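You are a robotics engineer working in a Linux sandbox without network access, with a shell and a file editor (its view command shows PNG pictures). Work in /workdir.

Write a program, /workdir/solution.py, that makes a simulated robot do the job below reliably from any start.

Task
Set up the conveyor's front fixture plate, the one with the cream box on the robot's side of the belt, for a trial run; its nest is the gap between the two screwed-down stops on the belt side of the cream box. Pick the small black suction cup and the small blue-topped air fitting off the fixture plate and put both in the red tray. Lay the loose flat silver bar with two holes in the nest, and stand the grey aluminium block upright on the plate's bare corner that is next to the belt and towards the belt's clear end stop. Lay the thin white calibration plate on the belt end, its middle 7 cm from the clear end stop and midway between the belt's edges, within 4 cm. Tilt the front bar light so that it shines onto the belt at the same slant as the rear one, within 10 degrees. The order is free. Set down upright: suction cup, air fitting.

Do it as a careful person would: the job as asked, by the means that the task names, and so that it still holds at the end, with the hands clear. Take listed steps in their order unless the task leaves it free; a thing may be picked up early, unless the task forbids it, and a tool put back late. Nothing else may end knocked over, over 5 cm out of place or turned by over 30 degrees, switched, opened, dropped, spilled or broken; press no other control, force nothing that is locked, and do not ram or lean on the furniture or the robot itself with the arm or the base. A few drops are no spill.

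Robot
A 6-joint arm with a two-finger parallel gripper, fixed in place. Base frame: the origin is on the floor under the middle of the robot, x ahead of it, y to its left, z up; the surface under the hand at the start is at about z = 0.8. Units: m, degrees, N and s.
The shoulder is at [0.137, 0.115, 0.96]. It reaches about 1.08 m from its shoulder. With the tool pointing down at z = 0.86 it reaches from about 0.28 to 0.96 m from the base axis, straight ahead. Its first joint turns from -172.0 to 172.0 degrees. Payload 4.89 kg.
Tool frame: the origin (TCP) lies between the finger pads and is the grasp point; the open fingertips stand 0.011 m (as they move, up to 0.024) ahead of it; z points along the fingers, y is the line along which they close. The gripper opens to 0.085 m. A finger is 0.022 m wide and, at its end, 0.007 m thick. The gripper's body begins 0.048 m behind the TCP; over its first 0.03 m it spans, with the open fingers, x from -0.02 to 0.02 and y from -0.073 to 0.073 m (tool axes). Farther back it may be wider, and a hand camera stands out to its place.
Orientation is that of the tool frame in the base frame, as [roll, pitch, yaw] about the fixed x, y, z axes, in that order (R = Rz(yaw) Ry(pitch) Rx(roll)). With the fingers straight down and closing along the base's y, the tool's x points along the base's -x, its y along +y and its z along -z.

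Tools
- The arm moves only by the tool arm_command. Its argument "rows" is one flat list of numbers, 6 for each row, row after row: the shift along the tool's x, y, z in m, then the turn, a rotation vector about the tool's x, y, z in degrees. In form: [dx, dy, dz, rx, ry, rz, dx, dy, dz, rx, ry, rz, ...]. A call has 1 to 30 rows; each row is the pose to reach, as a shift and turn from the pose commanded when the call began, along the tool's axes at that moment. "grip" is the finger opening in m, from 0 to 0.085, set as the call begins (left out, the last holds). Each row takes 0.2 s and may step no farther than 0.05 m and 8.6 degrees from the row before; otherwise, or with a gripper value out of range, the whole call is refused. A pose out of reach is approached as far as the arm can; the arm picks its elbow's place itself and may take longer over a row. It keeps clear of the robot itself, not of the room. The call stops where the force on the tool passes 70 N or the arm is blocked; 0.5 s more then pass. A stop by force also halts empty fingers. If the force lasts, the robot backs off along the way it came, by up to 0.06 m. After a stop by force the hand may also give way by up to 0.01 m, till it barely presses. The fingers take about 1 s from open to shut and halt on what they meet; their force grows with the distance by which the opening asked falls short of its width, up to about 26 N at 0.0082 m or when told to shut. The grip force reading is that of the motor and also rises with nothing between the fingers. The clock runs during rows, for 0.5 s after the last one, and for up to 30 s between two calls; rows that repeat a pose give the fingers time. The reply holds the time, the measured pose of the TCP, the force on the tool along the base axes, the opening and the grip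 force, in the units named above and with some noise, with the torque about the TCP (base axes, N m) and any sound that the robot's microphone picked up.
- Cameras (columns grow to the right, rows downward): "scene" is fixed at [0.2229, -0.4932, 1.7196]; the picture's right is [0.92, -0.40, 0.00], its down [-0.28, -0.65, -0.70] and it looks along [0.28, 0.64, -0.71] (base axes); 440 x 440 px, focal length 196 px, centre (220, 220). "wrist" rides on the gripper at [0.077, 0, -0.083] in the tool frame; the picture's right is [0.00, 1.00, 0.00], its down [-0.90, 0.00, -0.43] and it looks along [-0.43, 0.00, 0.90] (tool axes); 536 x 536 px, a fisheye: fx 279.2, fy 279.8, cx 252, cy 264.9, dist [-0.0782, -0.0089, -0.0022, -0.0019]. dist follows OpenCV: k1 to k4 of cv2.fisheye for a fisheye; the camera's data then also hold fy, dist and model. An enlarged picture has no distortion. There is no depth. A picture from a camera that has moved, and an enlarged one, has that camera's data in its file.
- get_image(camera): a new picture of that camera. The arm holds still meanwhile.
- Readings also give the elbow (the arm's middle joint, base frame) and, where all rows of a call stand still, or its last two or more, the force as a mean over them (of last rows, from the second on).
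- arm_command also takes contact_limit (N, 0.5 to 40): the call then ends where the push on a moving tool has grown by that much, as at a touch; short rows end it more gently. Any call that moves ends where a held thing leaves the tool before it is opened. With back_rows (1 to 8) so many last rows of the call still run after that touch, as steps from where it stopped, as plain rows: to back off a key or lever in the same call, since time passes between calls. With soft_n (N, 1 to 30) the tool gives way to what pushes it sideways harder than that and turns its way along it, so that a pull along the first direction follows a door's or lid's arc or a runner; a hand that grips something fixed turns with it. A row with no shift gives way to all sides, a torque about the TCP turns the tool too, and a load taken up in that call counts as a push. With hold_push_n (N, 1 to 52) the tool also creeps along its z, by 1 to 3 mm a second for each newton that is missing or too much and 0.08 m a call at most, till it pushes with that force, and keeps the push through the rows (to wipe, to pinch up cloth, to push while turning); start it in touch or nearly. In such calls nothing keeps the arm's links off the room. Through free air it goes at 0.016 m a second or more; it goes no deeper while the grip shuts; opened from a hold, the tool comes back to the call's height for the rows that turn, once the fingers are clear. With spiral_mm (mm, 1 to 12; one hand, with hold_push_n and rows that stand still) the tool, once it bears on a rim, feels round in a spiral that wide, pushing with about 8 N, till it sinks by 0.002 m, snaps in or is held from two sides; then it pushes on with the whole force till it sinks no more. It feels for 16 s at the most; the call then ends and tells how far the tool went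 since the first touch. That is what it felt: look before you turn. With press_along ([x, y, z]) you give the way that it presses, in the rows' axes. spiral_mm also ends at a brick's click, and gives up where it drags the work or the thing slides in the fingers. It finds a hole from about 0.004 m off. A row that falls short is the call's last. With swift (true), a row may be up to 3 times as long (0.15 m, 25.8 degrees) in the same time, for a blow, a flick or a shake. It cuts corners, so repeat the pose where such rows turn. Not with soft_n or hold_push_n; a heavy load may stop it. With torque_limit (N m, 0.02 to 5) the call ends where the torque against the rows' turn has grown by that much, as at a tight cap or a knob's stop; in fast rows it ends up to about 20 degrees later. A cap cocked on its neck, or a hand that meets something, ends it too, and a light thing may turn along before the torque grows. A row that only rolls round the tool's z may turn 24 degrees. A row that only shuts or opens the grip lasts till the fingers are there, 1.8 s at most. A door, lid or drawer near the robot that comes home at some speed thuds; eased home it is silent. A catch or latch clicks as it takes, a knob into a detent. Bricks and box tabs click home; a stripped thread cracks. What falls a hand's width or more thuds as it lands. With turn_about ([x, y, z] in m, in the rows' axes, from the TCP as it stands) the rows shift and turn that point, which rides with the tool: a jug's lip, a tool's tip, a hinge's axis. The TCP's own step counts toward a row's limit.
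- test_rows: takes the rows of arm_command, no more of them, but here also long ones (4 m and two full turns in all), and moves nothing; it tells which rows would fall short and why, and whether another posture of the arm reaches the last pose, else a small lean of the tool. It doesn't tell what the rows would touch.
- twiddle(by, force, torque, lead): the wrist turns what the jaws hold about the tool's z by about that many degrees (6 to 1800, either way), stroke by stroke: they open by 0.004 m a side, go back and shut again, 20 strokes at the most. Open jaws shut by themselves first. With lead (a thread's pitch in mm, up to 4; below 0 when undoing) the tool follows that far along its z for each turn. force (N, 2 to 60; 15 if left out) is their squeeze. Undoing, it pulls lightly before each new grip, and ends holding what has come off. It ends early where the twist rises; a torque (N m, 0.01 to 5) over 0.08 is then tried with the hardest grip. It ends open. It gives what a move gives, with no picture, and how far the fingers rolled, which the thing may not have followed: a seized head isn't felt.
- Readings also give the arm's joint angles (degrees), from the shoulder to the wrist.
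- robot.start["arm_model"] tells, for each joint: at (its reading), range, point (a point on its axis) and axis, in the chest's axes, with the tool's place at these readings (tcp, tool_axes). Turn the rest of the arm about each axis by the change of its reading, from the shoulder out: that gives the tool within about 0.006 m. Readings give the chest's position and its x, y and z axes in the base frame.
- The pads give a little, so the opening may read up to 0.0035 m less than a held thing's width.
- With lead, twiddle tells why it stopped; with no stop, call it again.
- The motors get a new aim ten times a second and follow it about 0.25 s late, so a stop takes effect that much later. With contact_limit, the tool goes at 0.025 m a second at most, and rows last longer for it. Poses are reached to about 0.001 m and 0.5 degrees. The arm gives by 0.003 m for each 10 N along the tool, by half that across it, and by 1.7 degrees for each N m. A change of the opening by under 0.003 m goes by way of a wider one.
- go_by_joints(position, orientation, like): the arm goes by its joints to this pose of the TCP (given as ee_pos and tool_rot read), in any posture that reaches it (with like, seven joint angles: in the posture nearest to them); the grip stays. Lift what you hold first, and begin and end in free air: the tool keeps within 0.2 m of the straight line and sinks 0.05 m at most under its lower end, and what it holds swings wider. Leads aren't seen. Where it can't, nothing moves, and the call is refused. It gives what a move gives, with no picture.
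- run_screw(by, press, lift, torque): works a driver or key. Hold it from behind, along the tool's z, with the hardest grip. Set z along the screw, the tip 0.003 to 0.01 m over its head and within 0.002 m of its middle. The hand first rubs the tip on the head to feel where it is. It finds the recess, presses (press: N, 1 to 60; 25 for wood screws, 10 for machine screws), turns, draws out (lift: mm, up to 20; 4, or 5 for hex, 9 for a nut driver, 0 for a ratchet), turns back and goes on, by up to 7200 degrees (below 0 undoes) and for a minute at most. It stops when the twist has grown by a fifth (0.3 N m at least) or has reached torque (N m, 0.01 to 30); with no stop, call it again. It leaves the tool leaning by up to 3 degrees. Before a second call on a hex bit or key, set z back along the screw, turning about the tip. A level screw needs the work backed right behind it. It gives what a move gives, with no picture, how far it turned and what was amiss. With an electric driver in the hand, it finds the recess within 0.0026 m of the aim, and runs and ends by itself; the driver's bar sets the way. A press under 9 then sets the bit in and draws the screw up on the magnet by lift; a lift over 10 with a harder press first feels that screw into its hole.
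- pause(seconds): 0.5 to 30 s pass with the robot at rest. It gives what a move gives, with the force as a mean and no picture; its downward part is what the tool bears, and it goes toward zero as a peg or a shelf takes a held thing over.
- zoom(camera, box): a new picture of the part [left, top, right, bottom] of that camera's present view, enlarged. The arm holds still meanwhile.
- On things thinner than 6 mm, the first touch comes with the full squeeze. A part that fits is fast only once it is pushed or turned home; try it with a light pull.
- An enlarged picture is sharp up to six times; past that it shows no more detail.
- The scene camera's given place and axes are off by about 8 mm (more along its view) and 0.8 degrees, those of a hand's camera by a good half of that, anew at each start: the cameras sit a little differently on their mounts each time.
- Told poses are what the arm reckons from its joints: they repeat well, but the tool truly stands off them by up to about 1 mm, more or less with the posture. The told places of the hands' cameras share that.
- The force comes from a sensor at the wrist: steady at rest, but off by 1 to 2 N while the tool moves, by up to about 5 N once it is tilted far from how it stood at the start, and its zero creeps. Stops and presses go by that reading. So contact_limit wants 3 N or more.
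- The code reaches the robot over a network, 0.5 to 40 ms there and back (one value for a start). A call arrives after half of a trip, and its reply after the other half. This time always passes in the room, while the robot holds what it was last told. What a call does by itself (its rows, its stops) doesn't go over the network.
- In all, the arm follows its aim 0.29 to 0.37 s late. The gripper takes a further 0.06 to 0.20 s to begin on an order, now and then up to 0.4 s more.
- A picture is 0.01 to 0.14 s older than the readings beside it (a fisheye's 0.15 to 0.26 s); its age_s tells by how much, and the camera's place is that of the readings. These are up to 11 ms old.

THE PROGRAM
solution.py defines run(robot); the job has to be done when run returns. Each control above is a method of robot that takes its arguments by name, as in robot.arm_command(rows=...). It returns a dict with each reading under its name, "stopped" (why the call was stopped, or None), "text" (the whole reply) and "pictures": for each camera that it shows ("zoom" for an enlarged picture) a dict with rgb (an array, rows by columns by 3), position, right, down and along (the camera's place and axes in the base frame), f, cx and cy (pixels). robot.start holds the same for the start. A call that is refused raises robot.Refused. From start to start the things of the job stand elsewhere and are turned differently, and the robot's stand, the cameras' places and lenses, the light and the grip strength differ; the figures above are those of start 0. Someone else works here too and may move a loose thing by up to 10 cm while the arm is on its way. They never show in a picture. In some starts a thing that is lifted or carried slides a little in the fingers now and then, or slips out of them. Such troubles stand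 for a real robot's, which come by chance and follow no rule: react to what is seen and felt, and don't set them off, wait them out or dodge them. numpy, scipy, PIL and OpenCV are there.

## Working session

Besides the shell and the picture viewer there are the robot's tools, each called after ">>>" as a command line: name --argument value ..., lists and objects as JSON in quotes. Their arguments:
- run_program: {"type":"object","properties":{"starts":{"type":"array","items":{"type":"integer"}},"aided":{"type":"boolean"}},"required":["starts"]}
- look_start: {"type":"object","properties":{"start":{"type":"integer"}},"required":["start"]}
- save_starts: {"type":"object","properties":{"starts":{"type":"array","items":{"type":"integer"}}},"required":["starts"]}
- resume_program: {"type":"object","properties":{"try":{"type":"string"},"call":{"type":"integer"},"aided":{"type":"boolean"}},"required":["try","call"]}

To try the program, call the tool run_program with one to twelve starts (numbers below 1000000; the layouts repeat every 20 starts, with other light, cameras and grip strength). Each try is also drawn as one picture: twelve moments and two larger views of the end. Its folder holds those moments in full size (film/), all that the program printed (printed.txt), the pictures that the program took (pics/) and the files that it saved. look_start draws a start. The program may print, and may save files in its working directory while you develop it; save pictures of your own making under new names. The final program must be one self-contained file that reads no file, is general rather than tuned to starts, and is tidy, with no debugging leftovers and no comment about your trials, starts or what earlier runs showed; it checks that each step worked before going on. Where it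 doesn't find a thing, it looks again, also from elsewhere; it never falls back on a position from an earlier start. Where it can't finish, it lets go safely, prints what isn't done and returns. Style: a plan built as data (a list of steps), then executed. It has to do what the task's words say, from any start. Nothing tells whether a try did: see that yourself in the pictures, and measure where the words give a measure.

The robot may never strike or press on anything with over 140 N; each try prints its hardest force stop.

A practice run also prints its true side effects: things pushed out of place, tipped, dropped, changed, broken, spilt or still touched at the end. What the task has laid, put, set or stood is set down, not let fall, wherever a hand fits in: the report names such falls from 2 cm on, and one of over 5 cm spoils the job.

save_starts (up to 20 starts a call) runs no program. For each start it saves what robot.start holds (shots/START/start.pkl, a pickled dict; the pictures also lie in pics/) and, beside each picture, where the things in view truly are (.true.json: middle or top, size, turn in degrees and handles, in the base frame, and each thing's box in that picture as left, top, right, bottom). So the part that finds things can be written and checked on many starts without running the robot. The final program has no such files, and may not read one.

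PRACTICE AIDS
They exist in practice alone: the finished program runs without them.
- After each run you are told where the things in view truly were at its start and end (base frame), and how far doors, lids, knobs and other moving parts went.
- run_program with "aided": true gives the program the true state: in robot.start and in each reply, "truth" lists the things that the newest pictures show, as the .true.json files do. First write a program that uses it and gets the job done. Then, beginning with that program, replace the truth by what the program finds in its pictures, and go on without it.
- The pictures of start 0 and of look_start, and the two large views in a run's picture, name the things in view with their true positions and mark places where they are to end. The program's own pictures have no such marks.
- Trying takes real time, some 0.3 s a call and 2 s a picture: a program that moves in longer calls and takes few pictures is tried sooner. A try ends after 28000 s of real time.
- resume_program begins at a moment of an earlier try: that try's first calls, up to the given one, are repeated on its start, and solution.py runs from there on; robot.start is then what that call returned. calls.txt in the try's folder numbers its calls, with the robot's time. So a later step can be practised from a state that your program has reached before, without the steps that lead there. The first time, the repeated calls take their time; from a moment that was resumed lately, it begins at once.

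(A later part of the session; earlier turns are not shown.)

View /workdir/v/cp.png

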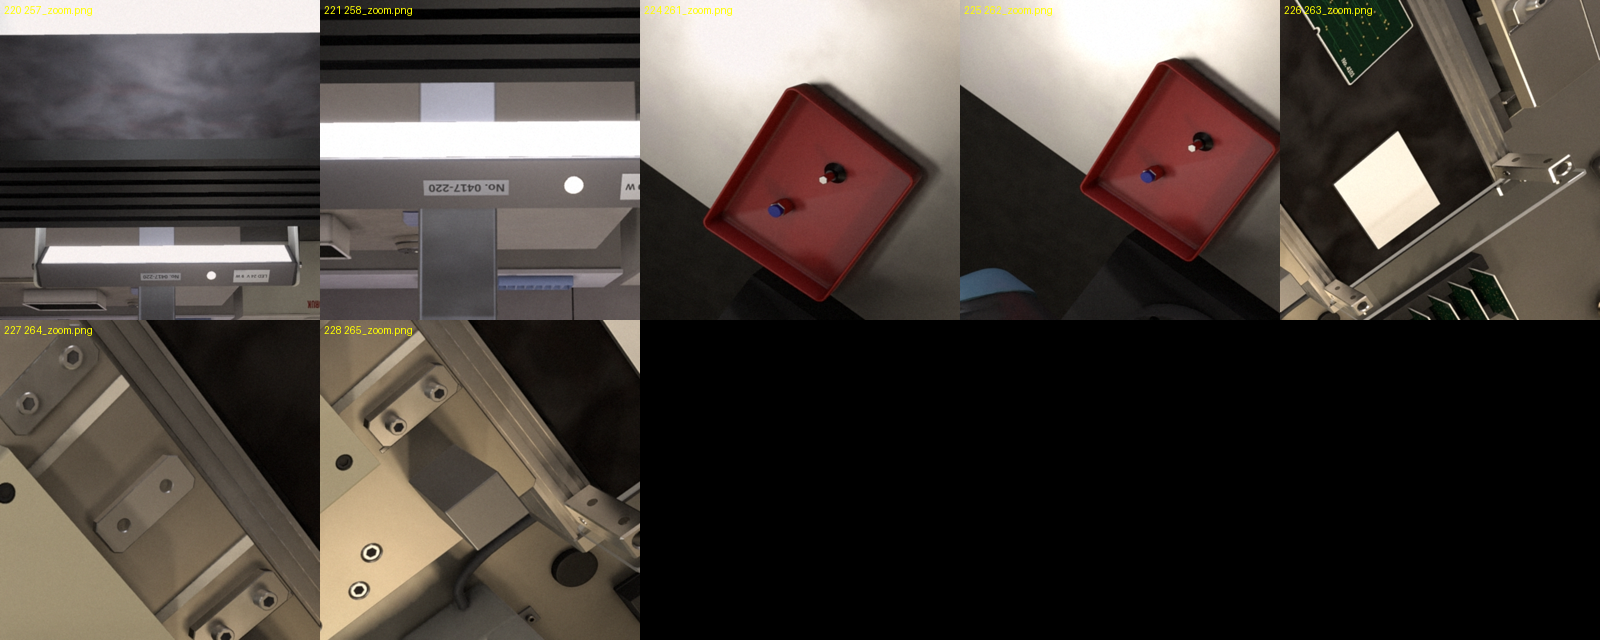

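View /workdir/runs/032_start144/film.png

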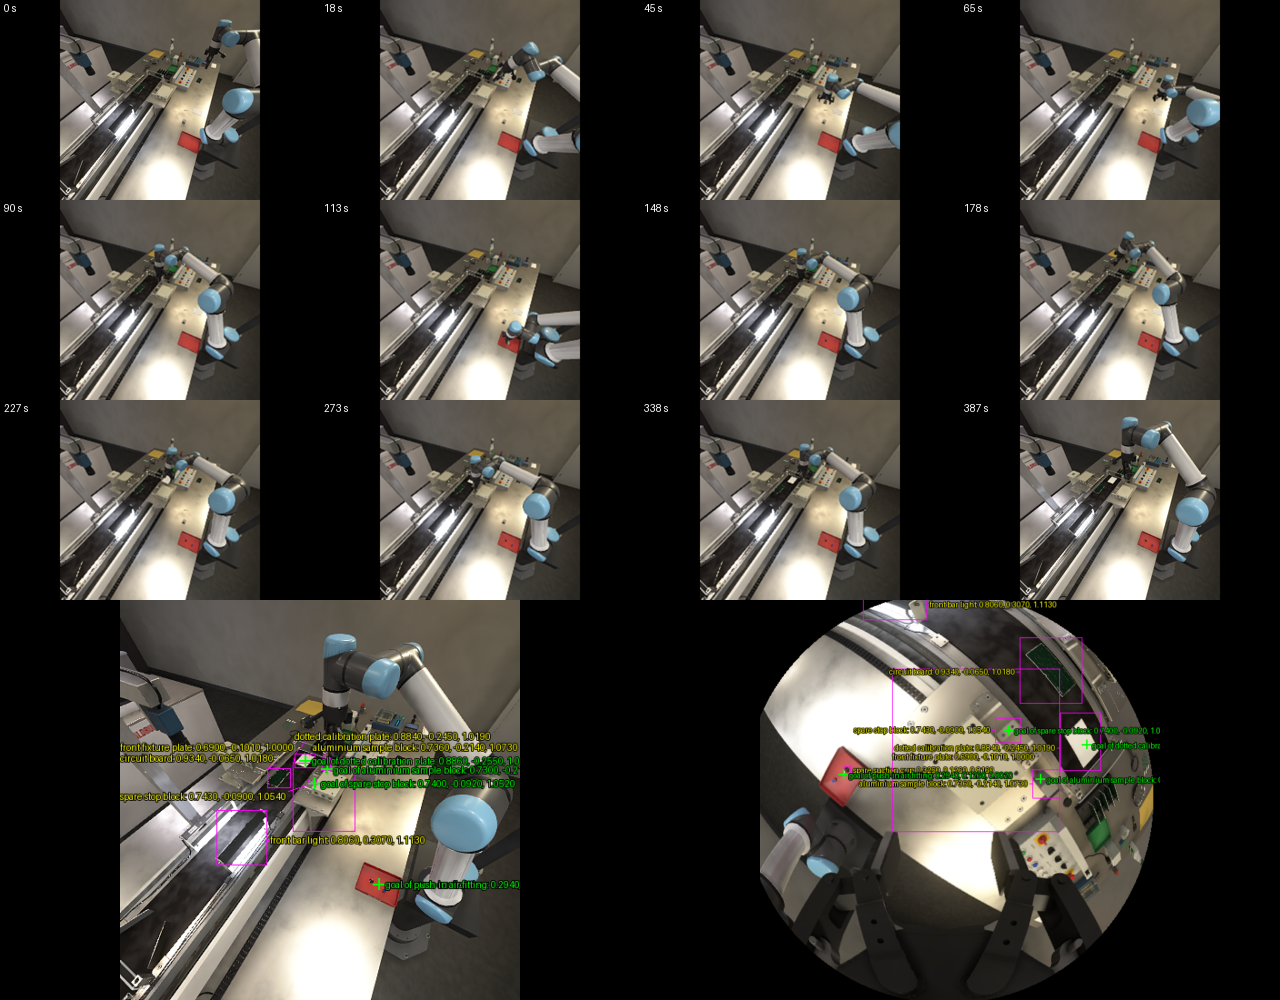

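>>> run_program --starts '[155,156,157,158,159,160,161,162,171,184,191,199]'

```text
start 155: the program ran to its end; ended at 360 s after 217 calls; force stops 0; side effects: none; picture: runs/033_start155/film.png
truly, at the start (base frame, m): reject tray top [0.4, 0.126, 0.802], turned -14.0 degrees; push-in air fitting middle [0.7, -0.153, 1.06], turned 34.0 degrees; aluminium sample block middle [0.387, -0.028, 0.823], turned 22.0 degrees; front fixture plate corner top [0.73, -0.162, 1.05], turned -90.0 degrees; front bar light middle [0.806, 0.357, 1.113], turned to 5.0 degrees (shut 0.0, open 75.0); spare stop block middle [0.356, -0.139, 0.804], turned -72.0 degrees; front fixture nest top [0.74, -0.042, 1.052], turned -90.0 degrees; dotted calibration plate middle [0.275, -0.2, 0.802], turned -90.0 degrees; belt end top [0.886, -0.205, 1.017], turned -90.0 degrees
truly, at the end (base frame, m): spare suction cup middle [0.43, 0.117, 0.816], turned -180.0 degrees; reject tray top [0.4, 0.126, 0.802], turned -14.0 degrees; aluminium sample block middle [0.738, -0.165, 1.073], turned 0.0 degrees; front fixture plate corner top [0.73, -0.162, 1.05], turned -90.0 degrees; front bar light middle [0.806, 0.357, 1.113], turned to 39.1 degrees (shut 0.0, open 75.0); spare stop block middle [0.745, -0.042, 1.054], turned -90.0 degrees; front fixture nest top [0.74, -0.042, 1.052], turned -90.0 degrees; dotted calibration plate middle [0.884, -0.196, 1.019], turned -90.0 degrees; belt end top [0.886, -0.205, 1.017], turned -90.0 degrees; front fixture plate middle [0.69, -0.051, 1.0], slid to 0.0 (shut 0.0, open 0.932); circuit board middle [0.934, -0.015, 1.018], turned -89.0 degrees
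truly, parts that move: front bar light turns from 0 (shut) to 75 (open) degrees: 5 at the start, 4.5 to 39.1 on the way, 39.1 at the end; front fixture plate slides from 0 (shut) to 932 (open) mm: 0 at the start, 0 to 0 on the way, 0 at the end; front drag chain bend slides from 0 (shut) to 468 (open) mm: 0 at the start, 0 to 0 on the way, 0 at the end; rear board pusher slides from 0 (shut) to 92 (open) mm: 0 at the start, 0 to 0 on the way, 0 at the end; rear fixture plate slides from 0 (shut) to 932 (open) mm: 0 at the start, 0 to 0 on the way, 0 at the end; rear drag chain bend slides from 0 (shut) to 468 (open) mm: 0 at the start, 0 to 0 on the way, 0 at the end; front board pusher slides from 0 (shut) to 92 (open) mm: 0 at the start, 0 to 0 on the way, 0 at the end; main switch turns from 0 (shut) to 90 (open) degrees: 90 at the start, 90 to 90 on the way, 90 at the end

start 156: the program ran to its end; ended at 416 s after 243 calls; force stops 0; side effects: none; picture: runs/033_start156/film.png
truly, at the start (base frame, m): reject tray top [0.28, 0.283, 0.802], turned 31.0 degrees; push-in air fitting middle [0.722, -0.23, 1.06], turned 144.0 degrees; aluminium sample block middle [0.376, 0.078, 0.823], turned -161.0 degrees; front fixture plate corner top [0.73, -0.212, 1.05], turned -90.0 degrees; front bar light middle [0.806, 0.307, 1.113], turned to 5.0 degrees (shut 0.0, open 75.0); spare stop block middle [0.378, -0.131, 0.804], turned 170.0 degrees; dotted calibration plate middle [0.275, -0.25, 0.802], turned -90.0 degrees; belt end top [0.886, -0.255, 1.017], turned -90.0 degrees; front fixture plate middle [0.69, -0.101, 1.0], slid to 0.0 (shut 0.0, open 0.932)
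truly, at the end (base frame, m): spare suction cup middle [0.307, 0.299, 0.816], turned 121.0 degrees; reject tray top [0.28, 0.283, 0.802], turned 31.0 degrees; push-in air fitting middle [0.253, 0.267, 0.814], turned -169.0 degrees; aluminium sample block middle [0.737, -0.215, 1.073], turned -180.0 degrees; front fixture plate corner top [0.73, -0.212, 1.05], turned -90.0 degrees; front bar light middle [0.806, 0.307, 1.113], turned to 39.7 degrees (shut 0.0, open 75.0); spare stop block middle [0.742, -0.092, 1.054], turned 90.0 degrees; front fixture nest top [0.74, -0.092, 1.052], turned -90.0 degrees; dotted calibration plate middle [0.883, -0.245, 1.019], turned -90.0 degrees; belt end top [0.886, -0.255, 1.017], turned -90.0 degrees; front fixture plate middle [0.69, -0.101, 1.0], slid to 0.0 (shut 0.0, open 0.932); circuit board middle [0.934, -0.065, 1.018], turned -89.0 degrees
truly, parts that move: front bar light turns from 0 (shut) to 75 (open) degrees: 5 at the start, 4.8 to 39.7 on the way, 39.7 at the end; front fixture plate slides from 0 (shut) to 932 (open) mm: 0 at the start, 0 to 0 on the way, 0 at the end; front drag chain bend slides from 0 (shut) to 468 (open) mm: 0 at the start, 0 to 0 on the way, 0 at the end; rear board pusher slides from 0 (shut) to 92 (open) mm: 0 at the start, 0 to 0 on the way, 0 at the end; rear fixture plate slides from 0 (shut) to 932 (open) mm: 0 at the start, 0 to 0 on the way, 0 at the end; front board pusher slides from 0 (shut) to 92 (open) mm: 0 at the start, 0 to 0 on the way, 0 at the end; main switch turns from 0 (shut) to 90 (open) degrees: 90 at the start, 90 to 90 on the way, 90 at the end; belt start button slides from 0 (shut) to 3 (open) mm: -0 at the start, -0 to -0 on the way, -0 at the end
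To lay the calibration plate on the belt end: the calibration plate no longer shows where it was.

start 157: the program ran to its end; ended at 371 s after 218 calls; force stops 0; side effects: none; picture: runs/033_start157/film.png
truly, at the start (base frame, m): reject tray top [0.305, 0.352, 0.802], turned -82.0 degrees; aluminium sample block middle [0.356, -0.003, 0.823], turned 104.0 degrees; front fixture plate corner top [0.73, -0.162, 1.05], turned -90.0 degrees; front bar light middle [0.806, 0.357, 1.113], turned to 5.0 degrees (shut 0.0, open 75.0); spare stop block middle [0.427, -0.177, 0.804], turned 95.0 degrees; front fixture nest top [0.74, -0.042, 1.052], turned -90.0 degrees; dotted calibration plate middle [0.275, -0.2, 0.802], turned -90.0 degrees; belt end top [0.886, -0.205, 1.017], turned -90.0 degrees
truly, at the end (base frame, m): spare suction cup middle [0.301, 0.38, 0.816], turned -114.0 degrees; reject tray top [0.305, 0.352, 0.802], turned -82.0 degrees; push-in air fitting middle [0.31, 0.322, 0.814], turned -38.0 degrees; aluminium sample block middle [0.736, -0.164, 1.073], turned 90.0 degrees; front fixture plate corner top [0.73, -0.162, 1.05], turned -90.0 degrees; front bar light middle [0.806, 0.357, 1.113], turned to 40.4 degrees (shut 0.0, open 75.0); spare stop block middle [0.744, -0.041, 1.054], turned 90.0 degrees; front fixture nest top [0.74, -0.042, 1.052], turned -90.0 degrees; dotted calibration plate middle [0.885, -0.196, 1.019], turned -90.0 degrees; belt end top [0.886, -0.205, 1.017], turned -90.0 degrees; front fixture plate middle [0.69, -0.051, 1.0], slid to 0.0 (shut 0.0, open 0.932); circuit board middle [0.934, -0.015, 1.018], turned -89.0 degrees
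truly, parts that move: front bar light turns from 0 (shut) to 75 (open) degrees: 5 at the start, 5 to 40.4 on the way, 40.4 at the end; front fixture plate slides from 0 (shut) to 932 (open) mm: 0 at the start, 0 to 0 on the way, 0 at the end; front drag chain bend slides from 0 (shut) to 468 (open) mm: 0 at the start, 0 to 0 on the way, 0 at the end; rear board pusher slides from 0 (shut) to 92 (open) mm: 0 at the start, 0 to 0 on the way, 0 at the end; rear fixture plate slides from 0 (shut) to 932 (open) mm: 0 at the start, 0 to 0 on the way, 0 at the end; rear drag chain bend slides from 0 (shut) to 468 (open) mm: 0 at the start, 0 to 0 on the way, 0 at the end; main switch turns from 0 (shut) to 90 (open) degrees: 90 at the start, 90 to 90 on the way, 90 at the end; belt start button slides from 0 (shut) to 3 (open) mm: -0 at the start, -0 to -0 on the way, -0 at the end

start 158: the program ran to its end; ended at 397 s after 237 calls; force stops 0; side effects: none; picture: runs/033_start158/film.png
truly, at the start (base frame, m): reject tray top [0.351, 0.189, 0.802], turned 107.0 degrees; aluminium sample block middle [0.444, 0.009, 0.823], turned -8.0 degrees; front fixture plate corner top [0.73, -0.162, 1.05], turned -90.0 degrees; front bar light middle [0.806, 0.357, 1.113], turned to 5.0 degrees (shut 0.0, open 75.0); spare stop block middle [0.426, -0.124, 0.804], turned -171.0 degrees; front fixture nest top [0.74, -0.042, 1.052], turned -90.0 degrees; dotted calibration plate middle [0.275, -0.2, 0.802], turned -90.0 degrees; belt end top [0.886, -0.205, 1.017], turned -90.0 degrees
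truly, at the end (base frame, m): spare suction cup middle [0.342, 0.217, 0.816], turned -78.0 degrees; reject tray top [0.351, 0.189, 0.802], turned 107.0 degrees; aluminium sample block middle [0.736, -0.165, 1.073], turned 0.0 degrees; front fixture plate corner top [0.73, -0.162, 1.05], turned -90.0 degrees; front bar light middle [0.806, 0.357, 1.113], turned to 40.7 degrees (shut 0.0, open 75.0); spare stop block middle [0.744, -0.042, 1.054], turned -90.0 degrees; front fixture nest top [0.74, -0.042, 1.052], turned -90.0 degrees; dotted calibration plate middle [0.884, -0.195, 1.019], turned -90.0 degrees; belt end top [0.886, -0.205, 1.017], turned -90.0 degrees; front fixture plate middle [0.69, -0.051, 1.0], slid to 0.0 (shut 0.0, open 0.932); circuit board middle [0.934, -0.015, 1.018], turned -89.0 degrees
truly, parts that move: front bar light turns from 0 (shut) to 75 (open) degrees: 5 at the start, 5 to 40.7 on the way, 40.7 at the end; front fixture plate slides from 0 (shut) to 932 (open) mm: 0 at the start, 0 to 0 on the way, 0 at the end; front drag chain bend slides from 0 (shut) to 468 (open) mm: 0 at the start, 0 to 0 on the way, 0 at the end; rear board pusher slides from 0 (shut) to 92 (open) mm: 0 at the start, 0 to 0 on the way, 0 at the end; rear fixture plate slides from 0 (shut) to 932 (open) mm: 0 at the start, 0 to 0 on the way, 0 at the end; rear drag chain bend slides from 0 (shut) to 468 (open) mm: 0 at the start, 0 to 0 on the way, 0 at the end; front board pusher slides from 0 (shut) to 92 (open) mm: 0 at the start, 0 to 0 on the way, 0 at the end; main switch turns from 0 (shut) to 90 (open) degrees: 90 at the start, 90 to 90 on the way, 90 at the end
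To lay the silver bar in the nest: the fingers missed the silver bar.

start 159: the program ran to its end; ended at 370 s after 217 calls; force stops 0; side effects: none; picture: runs/033_start159/film.png
truly, at the start (base frame, m): reject tray top [0.385, 0.403, 0.802], turned 66.0 degrees; aluminium sample block middle [0.44, 0.068, 0.823], turned -41.0 degrees; front fixture plate corner top [0.73, -0.162, 1.05], turned -90.0 degrees; front bar light middle [0.806, 0.357, 1.113], turned to 5.0 degrees (shut 0.0, open 75.0); spare stop block middle [0.434, -0.148, 0.804], turned 1.0 degrees; front fixture nest top [0.74, -0.042, 1.052], turned -90.0 degrees; dotted calibration plate middle [0.275, -0.2, 0.802], turned -90.0 degrees; belt end top [0.886, -0.205, 1.017], turned -90.0 degrees
truly, at the end (base frame, m): spare suction cup middle [0.397, 0.432, 0.816], turned -20.0 degrees; reject tray top [0.385, 0.403, 0.802], turned 66.0 degrees; push-in air fitting middle [0.373, 0.376, 0.814], turned 68.0 degrees; aluminium sample block middle [0.737, -0.163, 1.073], turned 0.0 degrees; front fixture plate corner top [0.73, -0.162, 1.05], turned -90.0 degrees; front bar light middle [0.806, 0.357, 1.113], turned to 39.6 degrees (shut 0.0, open 75.0); spare stop block middle [0.744, -0.04, 1.054], turned 90.0 degrees; front fixture nest top [0.74, -0.042, 1.052], turned -90.0 degrees; dotted calibration plate middle [0.884, -0.196, 1.019], turned -89.0 degrees; belt end top [0.886, -0.205, 1.017], turned -90.0 degrees; front fixture plate middle [0.69, -0.051, 1.0], slid to 0.0 (shut 0.0, open 0.932); circuit board middle [0.934, -0.015, 1.018], turned -89.0 degrees
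truly, parts that move: front bar light turns from 0 (shut) to 75 (open) degrees: 5 at the start, 4.6 to 39.6 on the way, 39.6 at the end; front fixture plate slides from 0 (shut) to 932 (open) mm: 0 at the start, 0 to 0 on the way, 0 at the end; front drag chain bend slides from 0 (shut) to 468 (open) mm: 0 at the start, 0 to 0 on the way, 0 at the end; rear board pusher slides from 0 (shut) to 92 (open) mm: 0 at the start, 0 to 0 on the way, 0 at the end; rear fixture plate slides from 0 (shut) to 932 (open) mm: 0 at the start, 0 to 0 on the way, 0 at the end; rear drag chain bend slides from 0 (shut) to 468 (open) mm: 0 at the start, 0 to 0 on the way, 0 at the end; front board pusher slides from 0 (shut) to 92 (open) mm: 0 at the start, 0 to 0 on the way, 0 at the end; main switch turns from 0 (shut) to 90 (open) degrees: 90 at the start, 90 to 90 on the way, 90 at the end

start 160: the program ran to its end; ended at 377 s after 219 calls; force stops 0; side effects: none; picture: runs/033_start160/film.png
truly, at the start (base frame, m): reject tray top [0.405, 0.337, 0.802], turned 168.0 degrees; aluminium sample block middle [0.451, 0.008, 0.823], turned 16.0 degrees; front fixture plate corner top [0.73, -0.162, 1.05], turned -90.0 degrees; front bar light middle [0.806, 0.357, 1.113], turned to 5.0 degrees (shut 0.0, open 75.0); spare stop block middle [0.341, -0.117, 0.804], turned -93.0 degrees; front fixture nest top [0.74, -0.042, 1.052], turned -90.0 degrees; dotted calibration plate middle [0.275, -0.2, 0.802], turned -90.0 degrees; belt end top [0.886, -0.205, 1.017], turned -90.0 degrees
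truly, at the end (base frame, m): spare suction cup middle [0.435, 0.33, 0.816], turned -114.0 degrees; reject tray top [0.405, 0.337, 0.802], turned 168.0 degrees; push-in air fitting middle [0.375, 0.343, 0.814], turned 44.0 degrees; aluminium sample block middle [0.736, -0.163, 1.073], turned 0.0 degrees; front fixture plate corner top [0.73, -0.162, 1.05], turned -90.0 degrees; front bar light middle [0.806, 0.357, 1.113], turned to 39.6 degrees (shut 0.0, open 75.0); spare stop block middle [0.745, -0.04, 1.054], turned -90.0 degrees; front fixture nest top [0.74, -0.042, 1.052], turned -90.0 degrees; dotted calibration plate middle [0.884, -0.196, 1.019], turned -90.0 degrees; belt end top [0.886, -0.205, 1.017], turned -90.0 degrees; front fixture plate middle [0.69, -0.051, 1.0], slid to 0.0 (shut 0.0, open 0.932); circuit board middle [0.934, -0.015, 1.018], turned -89.0 degrees
truly, parts that move: front bar light turns from 0 (shut) to 75 (open) degrees: 5 at the start, 4.9 to 39.6 on the way, 39.6 at the end; front fixture plate slides from 0 (shut) to 932 (open) mm: 0 at the start, 0 to 0 on the way, 0 at the end; front drag chain bend slides from 0 (shut) to 468 (open) mm: 0 at the start, 0 to 0 on the way, 0 at the end; rear board pusher slides from 0 (shut) to 92 (open) mm: 0 at the start, 0 to 0 on the way, 0 at the end; rear fixture plate slides from 0 (shut) to 932 (open) mm: 0 at the start, 0 to 0 on the way, 0 at the end; rear drag chain bend slides from 0 (shut) to 468 (open) mm: 0 at the start, 0 to 0 on the way, 0 at the end; main switch turns from 0 (shut) to 90 (open) degrees: 90 at the start, 90 to 90 on the way, 90 at the end; belt start button slides from 0 (shut) to 3 (open) mm: -0 at the start, -0 to -0 on the way, -0 at the end

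start 161: the program ran to its end; ended at 396 s after 239 calls; force stops 1, the hardest at 70 N; side effects: none; picture: runs/033_start161/film.png
truly, at the start (base frame, m): reject tray top [0.47, 0.368, 0.802], turned -155.0 degrees; push-in air fitting middle [0.809, -0.12, 1.06], turned -93.0 degrees; aluminium sample block middle [0.381, 0.053, 0.823], turned 178.0 degrees; front fixture plate corner top [0.78, -0.112, 1.05], turned -90.0 degrees; front bar light middle [0.856, 0.407, 1.113], turned to 5.0 degrees (shut 0.0, open 75.0); spare stop block middle [0.5, -0.026, 0.804], turned -90.0 degrees; front fixture nest top [0.79, 0.008, 1.052], turned -90.0 degrees; dotted calibration plate middle [0.365, -0.121, 0.802], turned -89.0 degrees; belt end top [0.936, -0.155, 1.017], turned -90.0 degrees
truly, at the end (base frame, m): spare suction cup middle [0.498, 0.379, 0.816], turned -85.0 degrees; reject tray top [0.47, 0.368, 0.802], turned -155.0 degrees; push-in air fitting middle [0.443, 0.353, 0.814], turned -53.0 degrees; aluminium sample block middle [0.786, -0.116, 1.073], turned -180.0 degrees; front fixture plate corner top [0.78, -0.112, 1.05], turned -90.0 degrees; front bar light middle [0.856, 0.407, 1.113], turned to 39.8 degrees (shut 0.0, open 75.0); spare stop block middle [0.795, 0.008, 1.054], turned -90.0 degrees; front fixture nest top [0.79, 0.008, 1.052], turned -90.0 degrees; dotted calibration plate middle [0.934, -0.145, 1.019], turned -90.0 degrees; belt end top [0.936, -0.155, 1.017], turned -90.0 degrees; front fixture plate middle [0.74, -0.001, 1.0], slid to 0.0 (shut 0.0, open 0.932); circuit board middle [0.984, 0.035, 1.018], turned -89.0 degrees
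truly, parts that move: front bar light turns from 0 (shut) to 75 (open) degrees: 5 at the start, 5 to 39.8 on the way, 39.8 at the end; front fixture plate slides from 0 (shut) to 932 (open) mm: 0 at the start, 0 to 0 on the way, 0 at the end; front drag chain bend slides from 0 (shut) to 468 (open) mm: 0 at the start, 0 to 0 on the way, 0 at the end; rear board pusher slides from 0 (shut) to 92 (open) mm: 0 at the start, 0 to 0 on the way, 0 at the end; rear fixture plate slides from 0 (shut) to 932 (open) mm: 0 at the start, 0 to 0 on the way, 0 at the end; rear drag chain bend slides from 0 (shut) to 468 (open) mm: 0 at the start, 0 to 0 on the way, 0 at the end; main switch turns from 0 (shut) to 90 (open) degrees: 90 at the start, 90 to 90 on the way, 90 at the end; belt start button slides from 0 (shut) to 3 (open) mm: -0 at the start, -0 to -0 on the way, -0 at the end
To stand the aluminium block on the bare corner: stopped in row 6: the force on the tool passed its limit at 70 N (the readings are from after the stop); the commanded pose is now the measured one.

start 162: the program ran to its end; ended at 372 s after 219 calls; force stops 0; side effects: none; picture: runs/033_start162/film.png
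truly, at the start (base frame, m): reject tray top [0.395, 0.219, 0.802], turned -37.0 degrees; aluminium sample block middle [0.299, -0.079, 0.823], turned -15.0 degrees; front fixture plate corner top [0.73, -0.212, 1.05], turned -90.0 degrees; front bar light middle [0.806, 0.307, 1.113], turned to 5.0 degrees (shut 0.0, open 75.0); spare stop block middle [0.365, -0.128, 0.804], turned 18.0 degrees; dotted calibration plate middle [0.275, -0.25, 0.802], turned -90.0 degrees; belt end top [0.886, -0.255, 1.017], turned -90.0 degrees
truly, at the end (base frame, m): spare suction cup middle [0.419, 0.2, 0.816], turned 80.0 degrees; reject tray top [0.395, 0.219, 0.802], turned -37.0 degrees; push-in air fitting middle [0.372, 0.236, 0.814], turned 40.0 degrees; aluminium sample block middle [0.735, -0.214, 1.073], turned 0.0 degrees; front fixture plate corner top [0.73, -0.212, 1.05], turned -90.0 degrees; front bar light middle [0.806, 0.307, 1.113], turned to 40.5 degrees (shut 0.0, open 75.0); spare stop block middle [0.745, -0.091, 1.054], turned 90.0 degrees; front fixture nest top [0.74, -0.092, 1.052], turned -90.0 degrees; dotted calibration plate middle [0.886, -0.246, 1.019], turned -90.0 degrees; belt end top [0.886, -0.255, 1.017], turned -90.0 degrees; front fixture plate middle [0.69, -0.1, 1.0], slid to 0.0 (shut 0.0, open 0.932); circuit board middle [0.934, -0.065, 1.018], turned -88.0 degrees
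truly, parts that move: front bar light turns from 0 (shut) to 75 (open) degrees: 5 at the start, 5 to 40.5 on the way, 40.5 at the end; front fixture plate slides from 0 (shut) to 932 (open) mm: 0 at the start, 0 to 0 on the way, 0 at the end; front drag chain bend slides from 0 (shut) to 468 (open) mm: 0 at the start, 0 to 0 on the way, 0 at the end; rear board pusher slides from 0 (shut) to 92 (open) mm: 0 at the start, 0 to 0 on the way, 0 at the end; rear fixture plate slides from 0 (shut) to 932 (open) mm: 0 at the start, 0 to 0 on the way, 0 at the end; rear drag chain bend slides from 0 (shut) to 468 (open) mm: 0 at the start, 0 to 0 on the way, 0 at the end; main switch turns from 0 (shut) to 90 (open) degrees: 90 at the start, 90 to 90 on the way, 90 at the end; belt start button slides from 0 (shut) to 3 (open) mm: -0 at the start, -0 to -0 on the way, -0 at the end

start 171: the program ran to its end; ended at 378 s after 219 calls; force stops 0; side effects: none; picture: runs/033_start171/film.png
truly, at the start (base frame, m): reject tray top [0.369, 0.313, 0.802], turned 81.0 degrees; aluminium sample block middle [0.338, -0.073, 0.823], turned -143.0 degrees; front fixture plate corner top [0.73, -0.212, 1.05], turned -90.0 degrees; front bar light middle [0.806, 0.307, 1.113], turned to 5.0 degrees (shut 0.0, open 75.0); spare stop block middle [0.407, -0.218, 0.804], turned -158.0 degrees; front fixture nest top [0.74, -0.092, 1.052], turned -90.0 degrees; dotted calibration plate middle [0.275, -0.25, 0.802], turned -90.0 degrees; belt end top [0.886, -0.255, 1.017], turned -90.0 degrees
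truly, at the end (base frame, m): spare suction cup middle [0.374, 0.34, 0.816], turned -79.0 degrees; reject tray top [0.369, 0.313, 0.802], turned 81.0 degrees; push-in air fitting middle [0.365, 0.281, 0.814], turned -47.0 degrees; aluminium sample block middle [0.736, -0.215, 1.073], turned 180.0 degrees; front fixture plate corner top [0.73, -0.212, 1.05], turned -90.0 degrees; front bar light middle [0.806, 0.307, 1.113], turned to 40.6 degrees (shut 0.0, open 75.0); spare stop block middle [0.743, -0.092, 1.054], turned -90.0 degrees; front fixture nest top [0.74, -0.092, 1.052], turned -90.0 degrees; dotted calibration plate middle [0.885, -0.246, 1.019], turned -90.0 degrees; belt end top [0.886, -0.255, 1.017], turned -90.0 degrees; front fixture plate middle [0.69, -0.101, 1.0], slid to 0.0 (shut 0.0, open 0.932); circuit board middle [0.934, -0.065, 1.018], turned -89.0 degrees
truly, parts that move: front bar light turns from 0 (shut) to 75 (open) degrees: 5 at the start, 5 to 40.6 on the way, 40.6 at the end; front fixture plate slides from 0 (shut) to 932 (open) mm: 0 at the start, 0 to 0 on the way, 0 at the end; front drag chain bend slides from 0 (shut) to 468 (open) mm: 0 at the start, 0 to 0 on the way, 0 at the end; rear board pusher slides from 0 (shut) to 92 (open) mm: 0 at the start, 0 to 0 on the way, 0 at the end; rear fixture plate slides from 0 (shut) to 932 (open) mm: 0 at the start, 0 to 0 on the way, 0 at the end; rear drag chain bend slides from 0 (shut) to 468 (open) mm: 0 at the start, 0 to 0 on the way, 0 at the end; rear bar light turns from 0 (shut) to 75 (open) degrees: 42 at the start, 42 to 42 on the way, 42 at the end; main switch turns from 0 (shut) to 90 (open) degrees: 90 at the start, 90 to 90 on the way, 90 at the end

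start 184: the program ran to its end; ended at 368 s after 215 calls; force stops 0; side effects: none; picture: runs/033_start184/film.png
truly, at the start (base frame, m): reject tray top [0.294, 0.126, 0.802], turned -178.0 degrees; aluminium sample block middle [0.401, -0.036, 0.823], turned 84.0 degrees; front fixture plate corner top [0.73, -0.212, 1.05], turned -90.0 degrees; front bar light middle [0.806, 0.307, 1.113], turned to 5.0 degrees (shut 0.0, open 75.0); spare stop block middle [0.428, -0.197, 0.804], turned 128.0 degrees; front fixture nest top [0.74, -0.092, 1.052], turned -90.0 degrees; dotted calibration plate middle [0.306, -0.234, 0.802], turned 0.0 degrees; belt end top [0.886, -0.255, 1.017], turned -90.0 degrees
truly, at the end (base frame, m): spare suction cup middle [0.324, 0.127, 0.816], turned 50.0 degrees; reject tray top [0.294, 0.126, 0.802], turned -178.0 degrees; push-in air fitting middle [0.263, 0.144, 0.814], turned -5.0 degrees; aluminium sample block middle [0.737, -0.213, 1.073], turned 90.0 degrees; front fixture plate corner top [0.73, -0.212, 1.05], turned -90.0 degrees; front bar light middle [0.806, 0.307, 1.113], turned to 39.6 degrees (shut 0.0, open 75.0); spare stop block middle [0.744, -0.09, 1.054], turned 90.0 degrees; front fixture nest top [0.74, -0.092, 1.052], turned -90.0 degrees; dotted calibration plate middle [0.884, -0.244, 1.019], turned -90.0 degrees; belt end top [0.886, -0.255, 1.017], turned -90.0 degrees; front fixture plate middle [0.69, -0.1, 1.0], slid to 0.0 (shut 0.0, open 0.932); circuit board middle [0.934, -0.065, 1.018], turned -88.0 degrees
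truly, parts that move: front bar light turns from 0 (shut) to 75 (open) degrees: 5 at the start, 5 to 39.6 on the way, 39.6 at the end; front fixture plate slides from 0 (shut) to 932 (open) mm: 0 at the start, 0 to 0 on the way, 0 at the end; front drag chain bend slides from 0 (shut) to 468 (open) mm: 0 at the start, 0 to 0 on the way, 0 at the end; rear board pusher slides from 0 (shut) to 92 (open) mm: 0 at the start, 0 to 0 on the way, 0 at the end; rear fixture plate slides from 0 (shut) to 932 (open) mm: 0 at the start, 0 to 0 on the way, 0 at the end; rear drag chain bend slides from 0 (shut) to 468 (open) mm: 0 at the start, 0 to 0 on the way, 0 at the end; main switch turns from 0 (shut) to 90 (open) degrees: 90 at the start, 90 to 90 on the way, 90 at the end; belt start button slides from 0 (shut) to 3 (open) mm: -0 at the start, -0 to -0 on the way, -0 at the end

start 191: the program ran to its end; ended at 378 s after 234 calls; force stops 0; side effects: none; picture: runs/033_start191/film.png
truly, at the start (base frame, m): reject tray top [0.369, 0.313, 0.802], turned 81.0 degrees; push-in air fitting middle [0.717, -0.219, 1.06], turned -95.0 degrees; aluminium sample block middle [0.338, -0.073, 0.823], turned -143.0 degrees; front fixture plate corner top [0.73, -0.212, 1.05], turned -90.0 degrees; front bar light middle [0.806, 0.307, 1.113], turned to 5.0 degrees (shut 0.0, open 75.0); spare stop block middle [0.407, -0.218, 0.804], turned -158.0 degrees; dotted calibration plate middle [0.275, -0.25, 0.802], turned -90.0 degrees; belt end top [0.886, -0.255, 1.017], turned -90.0 degrees
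truly, at the end (base frame, m): spare suction cup middle [0.374, 0.34, 0.816], turned -76.0 degrees; reject tray top [0.369, 0.313, 0.802], turned 81.0 degrees; push-in air fitting middle [0.364, 0.281, 0.814], turned -53.0 degrees; aluminium sample block middle [0.737, -0.215, 1.073], turned 180.0 degrees; front fixture plate corner top [0.73, -0.212, 1.05], turned -90.0 degrees; front bar light middle [0.806, 0.307, 1.113], turned to 40.5 degrees (shut 0.0, open 75.0); spare stop block middle [0.743, -0.093, 1.054], turned -90.0 degrees; front fixture nest top [0.74, -0.092, 1.052], turned -90.0 degrees; dotted calibration plate middle [0.885, -0.247, 1.019], turned -91.0 degrees; belt end top [0.886, -0.255, 1.017], turned -90.0 degrees; front fixture plate middle [0.69, -0.101, 1.0], slid to 0.0 (shut 0.0, open 0.932); circuit board middle [0.934, -0.065, 1.018], turned -89.0 degrees
truly, parts that move: front bar light turns from 0 (shut) to 75 (open) degrees: 5 at the start, 5 to 40.5 on the way, 40.5 at the end; front fixture plate slides from 0 (shut) to 932 (open) mm: 0 at the start, 0 to 0 on the way, 0 at the end; front drag chain bend slides from 0 (shut) to 468 (open) mm: 0 at the start, 0 to 0 on the way, 0 at the end; rear board pusher slides from 0 (shut) to 92 (open) mm: 0 at the start, 0 to 0 on the way, 0 at the end; rear fixture plate slides from 0 (shut) to 932 (open) mm: 0 at the start, 0 to 0 on the way, 0 at the end; rear drag chain bend slides from 0 (shut) to 468 (open) mm: 0 at the start, 0 to 0 on the way, 0 at the end; rear bar light turns from 0 (shut) to 75 (open) degrees: 42 at the start, 42 to 42 on the way, 42 at the end; main switch turns from 0 (shut) to 90 (open) degrees: 90 at the start, 90 to 90 on the way, 90 at the end
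To lay the silver bar in the nest: the silver bar no longer shows where it was.

start 199: the program ran to its end; ended at 380 s after 222 calls; force stops 0; side effects: none; picture: runs/033_start199/film.png
truly, at the start (base frame, m): reject tray top [0.385, 0.403, 0.802], turned 66.0 degrees; push-in air fitting middle [0.757, -0.173, 1.06], turned 37.0 degrees; aluminium sample block middle [0.44, 0.068, 0.823], turned -41.0 degrees; front fixture plate corner top [0.73, -0.162, 1.05], turned -90.0 degrees; front bar light middle [0.806, 0.357, 1.113], turned to 5.0 degrees (shut 0.0, open 75.0); spare stop block middle [0.434, -0.148, 0.804], turned 1.0 degrees; front fixture nest top [0.74, -0.042, 1.052], turned -90.0 degrees; dotted calibration plate middle [0.275, -0.2, 0.802], turned -90.0 degrees; belt end top [0.886, -0.205, 1.017], turned -90.0 degrees; front fixture plate middle [0.69, -0.05, 1.0], slid to 0.0 (shut 0.0, open 0.932)
truly, at the end (base frame, m): spare suction cup middle [0.397, 0.428, 0.816], turned -27.0 degrees; reject tray top [0.385, 0.403, 0.802], turned 66.0 degrees; push-in air fitting middle [0.373, 0.374, 0.814], turned 72.0 degrees; aluminium sample block middle [0.735, -0.164, 1.073], turned 0.0 degrees; front fixture plate corner top [0.73, -0.162, 1.05], turned -90.0 degrees; front bar light middle [0.806, 0.357, 1.113], turned to 40.3 degrees (shut 0.0, open 75.0); spare stop block middle [0.743, -0.042, 1.054], turned 90.0 degrees; front fixture nest top [0.74, -0.042, 1.052], turned -90.0 degrees; dotted calibration plate middle [0.885, -0.197, 1.019], turned -90.0 degrees; belt end top [0.886, -0.205, 1.017], turned -90.0 degrees; front fixture plate middle [0.69, -0.05, 1.0], slid to 0.0 (shut 0.0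, open 0.932); circuit board middle [0.934, -0.015, 1.018], turned -88.0 degrees
truly, parts that move: front bar light turns from 0 (shut) to 75 (open) degrees: 5 at the start, 5 to 40.3 on the way, 40.3 at the end; front fixture plate slides from 0 (shut) to 932 (open) mm: 0 at the start, 0 to 0 on the way, 0 at the end; front drag chain bend slides from 0 (shut) to 468 (open) mm: 0 at the start, 0 to 0 on the way, 0 at the end; rear board pusher slides from 0 (shut) to 92 (open) mm: 0 at the start, 0 to 0 on the way, 0 at the end; rear fixture plate slides from 0 (shut) to 932 (open) mm: 0 at the start, 0 to 0 on the way, 0 at the end; main switch turns from 0 (shut) to 90 (open) degrees: 90 at the start, 90 to 90 on the way, 90 at the end; belt start button slides from 0 (shut) to 3 (open) mm: -0 at the start, -0 to -0 on the way, -0 at the end; front board pusher slides from 0 (shut) to 92 (open) mm: 0 at the start, 0 to 0 on the way, 0 at the end
```

```bash
cd /workdir && cat dev/callpics.py && sed -n 150,215p runs/033_start161/calls.txt && ls runs/033_start161/film
```

```text
import sys, glob, json, os
from PIL import Image, ImageDraw
run=sys.argv[1]; lo,hi=int(sys.argv[2]),int(sys.argv[3])
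calls=[int(l.split()[0]) for l in open(run+'/calls.txt') if l.split()[-1] in('zoom','get_image')]
pics=sorted(p for p in glob.glob(run+'/pics/*.png') if not os.path.basename(p).startswith('000'))
print(len(calls),len(pics))
sel=[(c,p) for c,p in zip(calls,pics) if lo<=c<=hi]
W=320; n=5
m=Image.new('RGB',(W*n,W*((len(sel)+n-1)//n)))
for i,(c,p) in enumerate(sel):
    im=Image.open(p).convert('RGB').resize((W,W))
    ImageDraw.Draw(im).text((4,4),f'{c} {os.path.basename(p)}',fill='yellow')
    j=json.load(open(p[:-3]+'json')); print(c,os.path.basename(p),[round(x,3) for x in j['position']],[round(x,2) for x in j['along']])
    m.paste(im,(W*(i%n),W*(i//n)))
m.save('v/cp.png')
150 246.1 s arm_command
151 246.1 s zoom
152 249.3 s arm_command
153 251.0 s arm_command
154 251.0 s zoom
155 252.7 s arm_command
156 256.0 s arm_command
157 256.8 s arm_command
158 259.1 s arm_command
159 260.7 s arm_command
160 266.0 s arm_command
161 267.1 s arm_command
162 269.3 s arm_command
163 271.1 s arm_command
164 273.1 s arm_command
165 274.9 s arm_command
166 274.9 s zoom
167 276.8 s arm_command
168 276.8 s zoom
169 279.3 s arm_command
170 279.3 s zoom
171 284.6 s arm_command
172 284.6 s zoom
173 286.5 s arm_command
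174 286.5 s zoom
175 289.1 s arm_command
176 290.7 s arm_command
177 290.7 s zoom
178 292.4 s arm_command
179 295.6 s arm_command
180 297.9 s arm_command
181 299.9 s arm_command
182 301.6 s arm_command
183 303.6 s arm_command
184 306.1 s arm_command
185 308.0 s arm_command
186 310.4 s arm_command
187 311.4 s arm_command
188 313.0 s arm_command
189 315.1 s arm_command
190 318.7 s arm_command
191 318.7 s get_image
192 319.2 s zoom
193 322.7 s arm_command
194 322.7 s zoom
195 324.6 s arm_command
196 324.6 s zoom
197 326.7 s arm_command
198 328.4 s arm_command
199 328.4 s zoom
200 330.0 s arm_command
201 333.3 s arm_command
202 335.3 s arm_command
203 337.4 s arm_command
204 341.8 s arm_command
205 343.7 s arm_command
206 344.8 s arm_command
207 346.7 s arm_command
208 348.7 s arm_command
209 350.8 s arm_command
210 350.8 s zoom
211 352.6 s arm_command
212 352.7 s zoom
213 357.1 s arm_command
214 357.1 s zoom
215 357.1 s zoom
00_0s.png
01_23s.png
02_50s.png
03_70s.png
04_90s.png
05_120s.png
06_152s.png
07_194s.png
08_229s.png
09_271s.png
10_337s.png
11_396s.png
```

```bash
cd /workdir && wc -l src/*
```

```text
    8 src/00_about.py
  143 src/10_geometry.py
  167 src/20_arm.py
  112 src/30_camera.py
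  150 src/40_station.py
  411 src/50_things.py
  294 src/60_looking.py
  290 src/65_handling.py
  203 src/70_plan.py
 1778 total
```

```bash
cd /workdir && python3 dev/callpics.py runs/033_start161 170 212
```

```text
87 87
170 200_zoom.png [0.782, -0.063, 1.225] [0.42, -0.07, -0.9]
172 202_zoom.png [0.374, 0.051, 0.996] [0.43, -0.02, -0.9]
174 205_zoom.png [0.317, -0.013, 0.997] [0.43, -0.02, -0.9]
177 208_zoom.png [0.303, 0.053, 0.994] [0.44, -0.01, -0.9]
191 224_wrist.png [0.502, 0.057, 1.1] [0.07, -0.42, -0.9]
192 225_zoom.png [0.502, 0.057, 1.1] [0.07, -0.42, -0.9]
194 227_zoom.png [0.459, -0.049, 0.996] [0.42, -0.12, -0.9]
196 229_zoom.png [0.39, -0.1, 0.998] [0.41, -0.12, -0.91]
199 232_zoom.png [0.388, -0.042, 0.995] [0.43, -0.05, -0.9]
210 244_zoom.png [0.766, -0.111, 1.246] [0.47, -0.15, -0.87]
212 246_zoom.png [0.706, -0.161, 1.246] [0.41, -0.14, -0.9]
```

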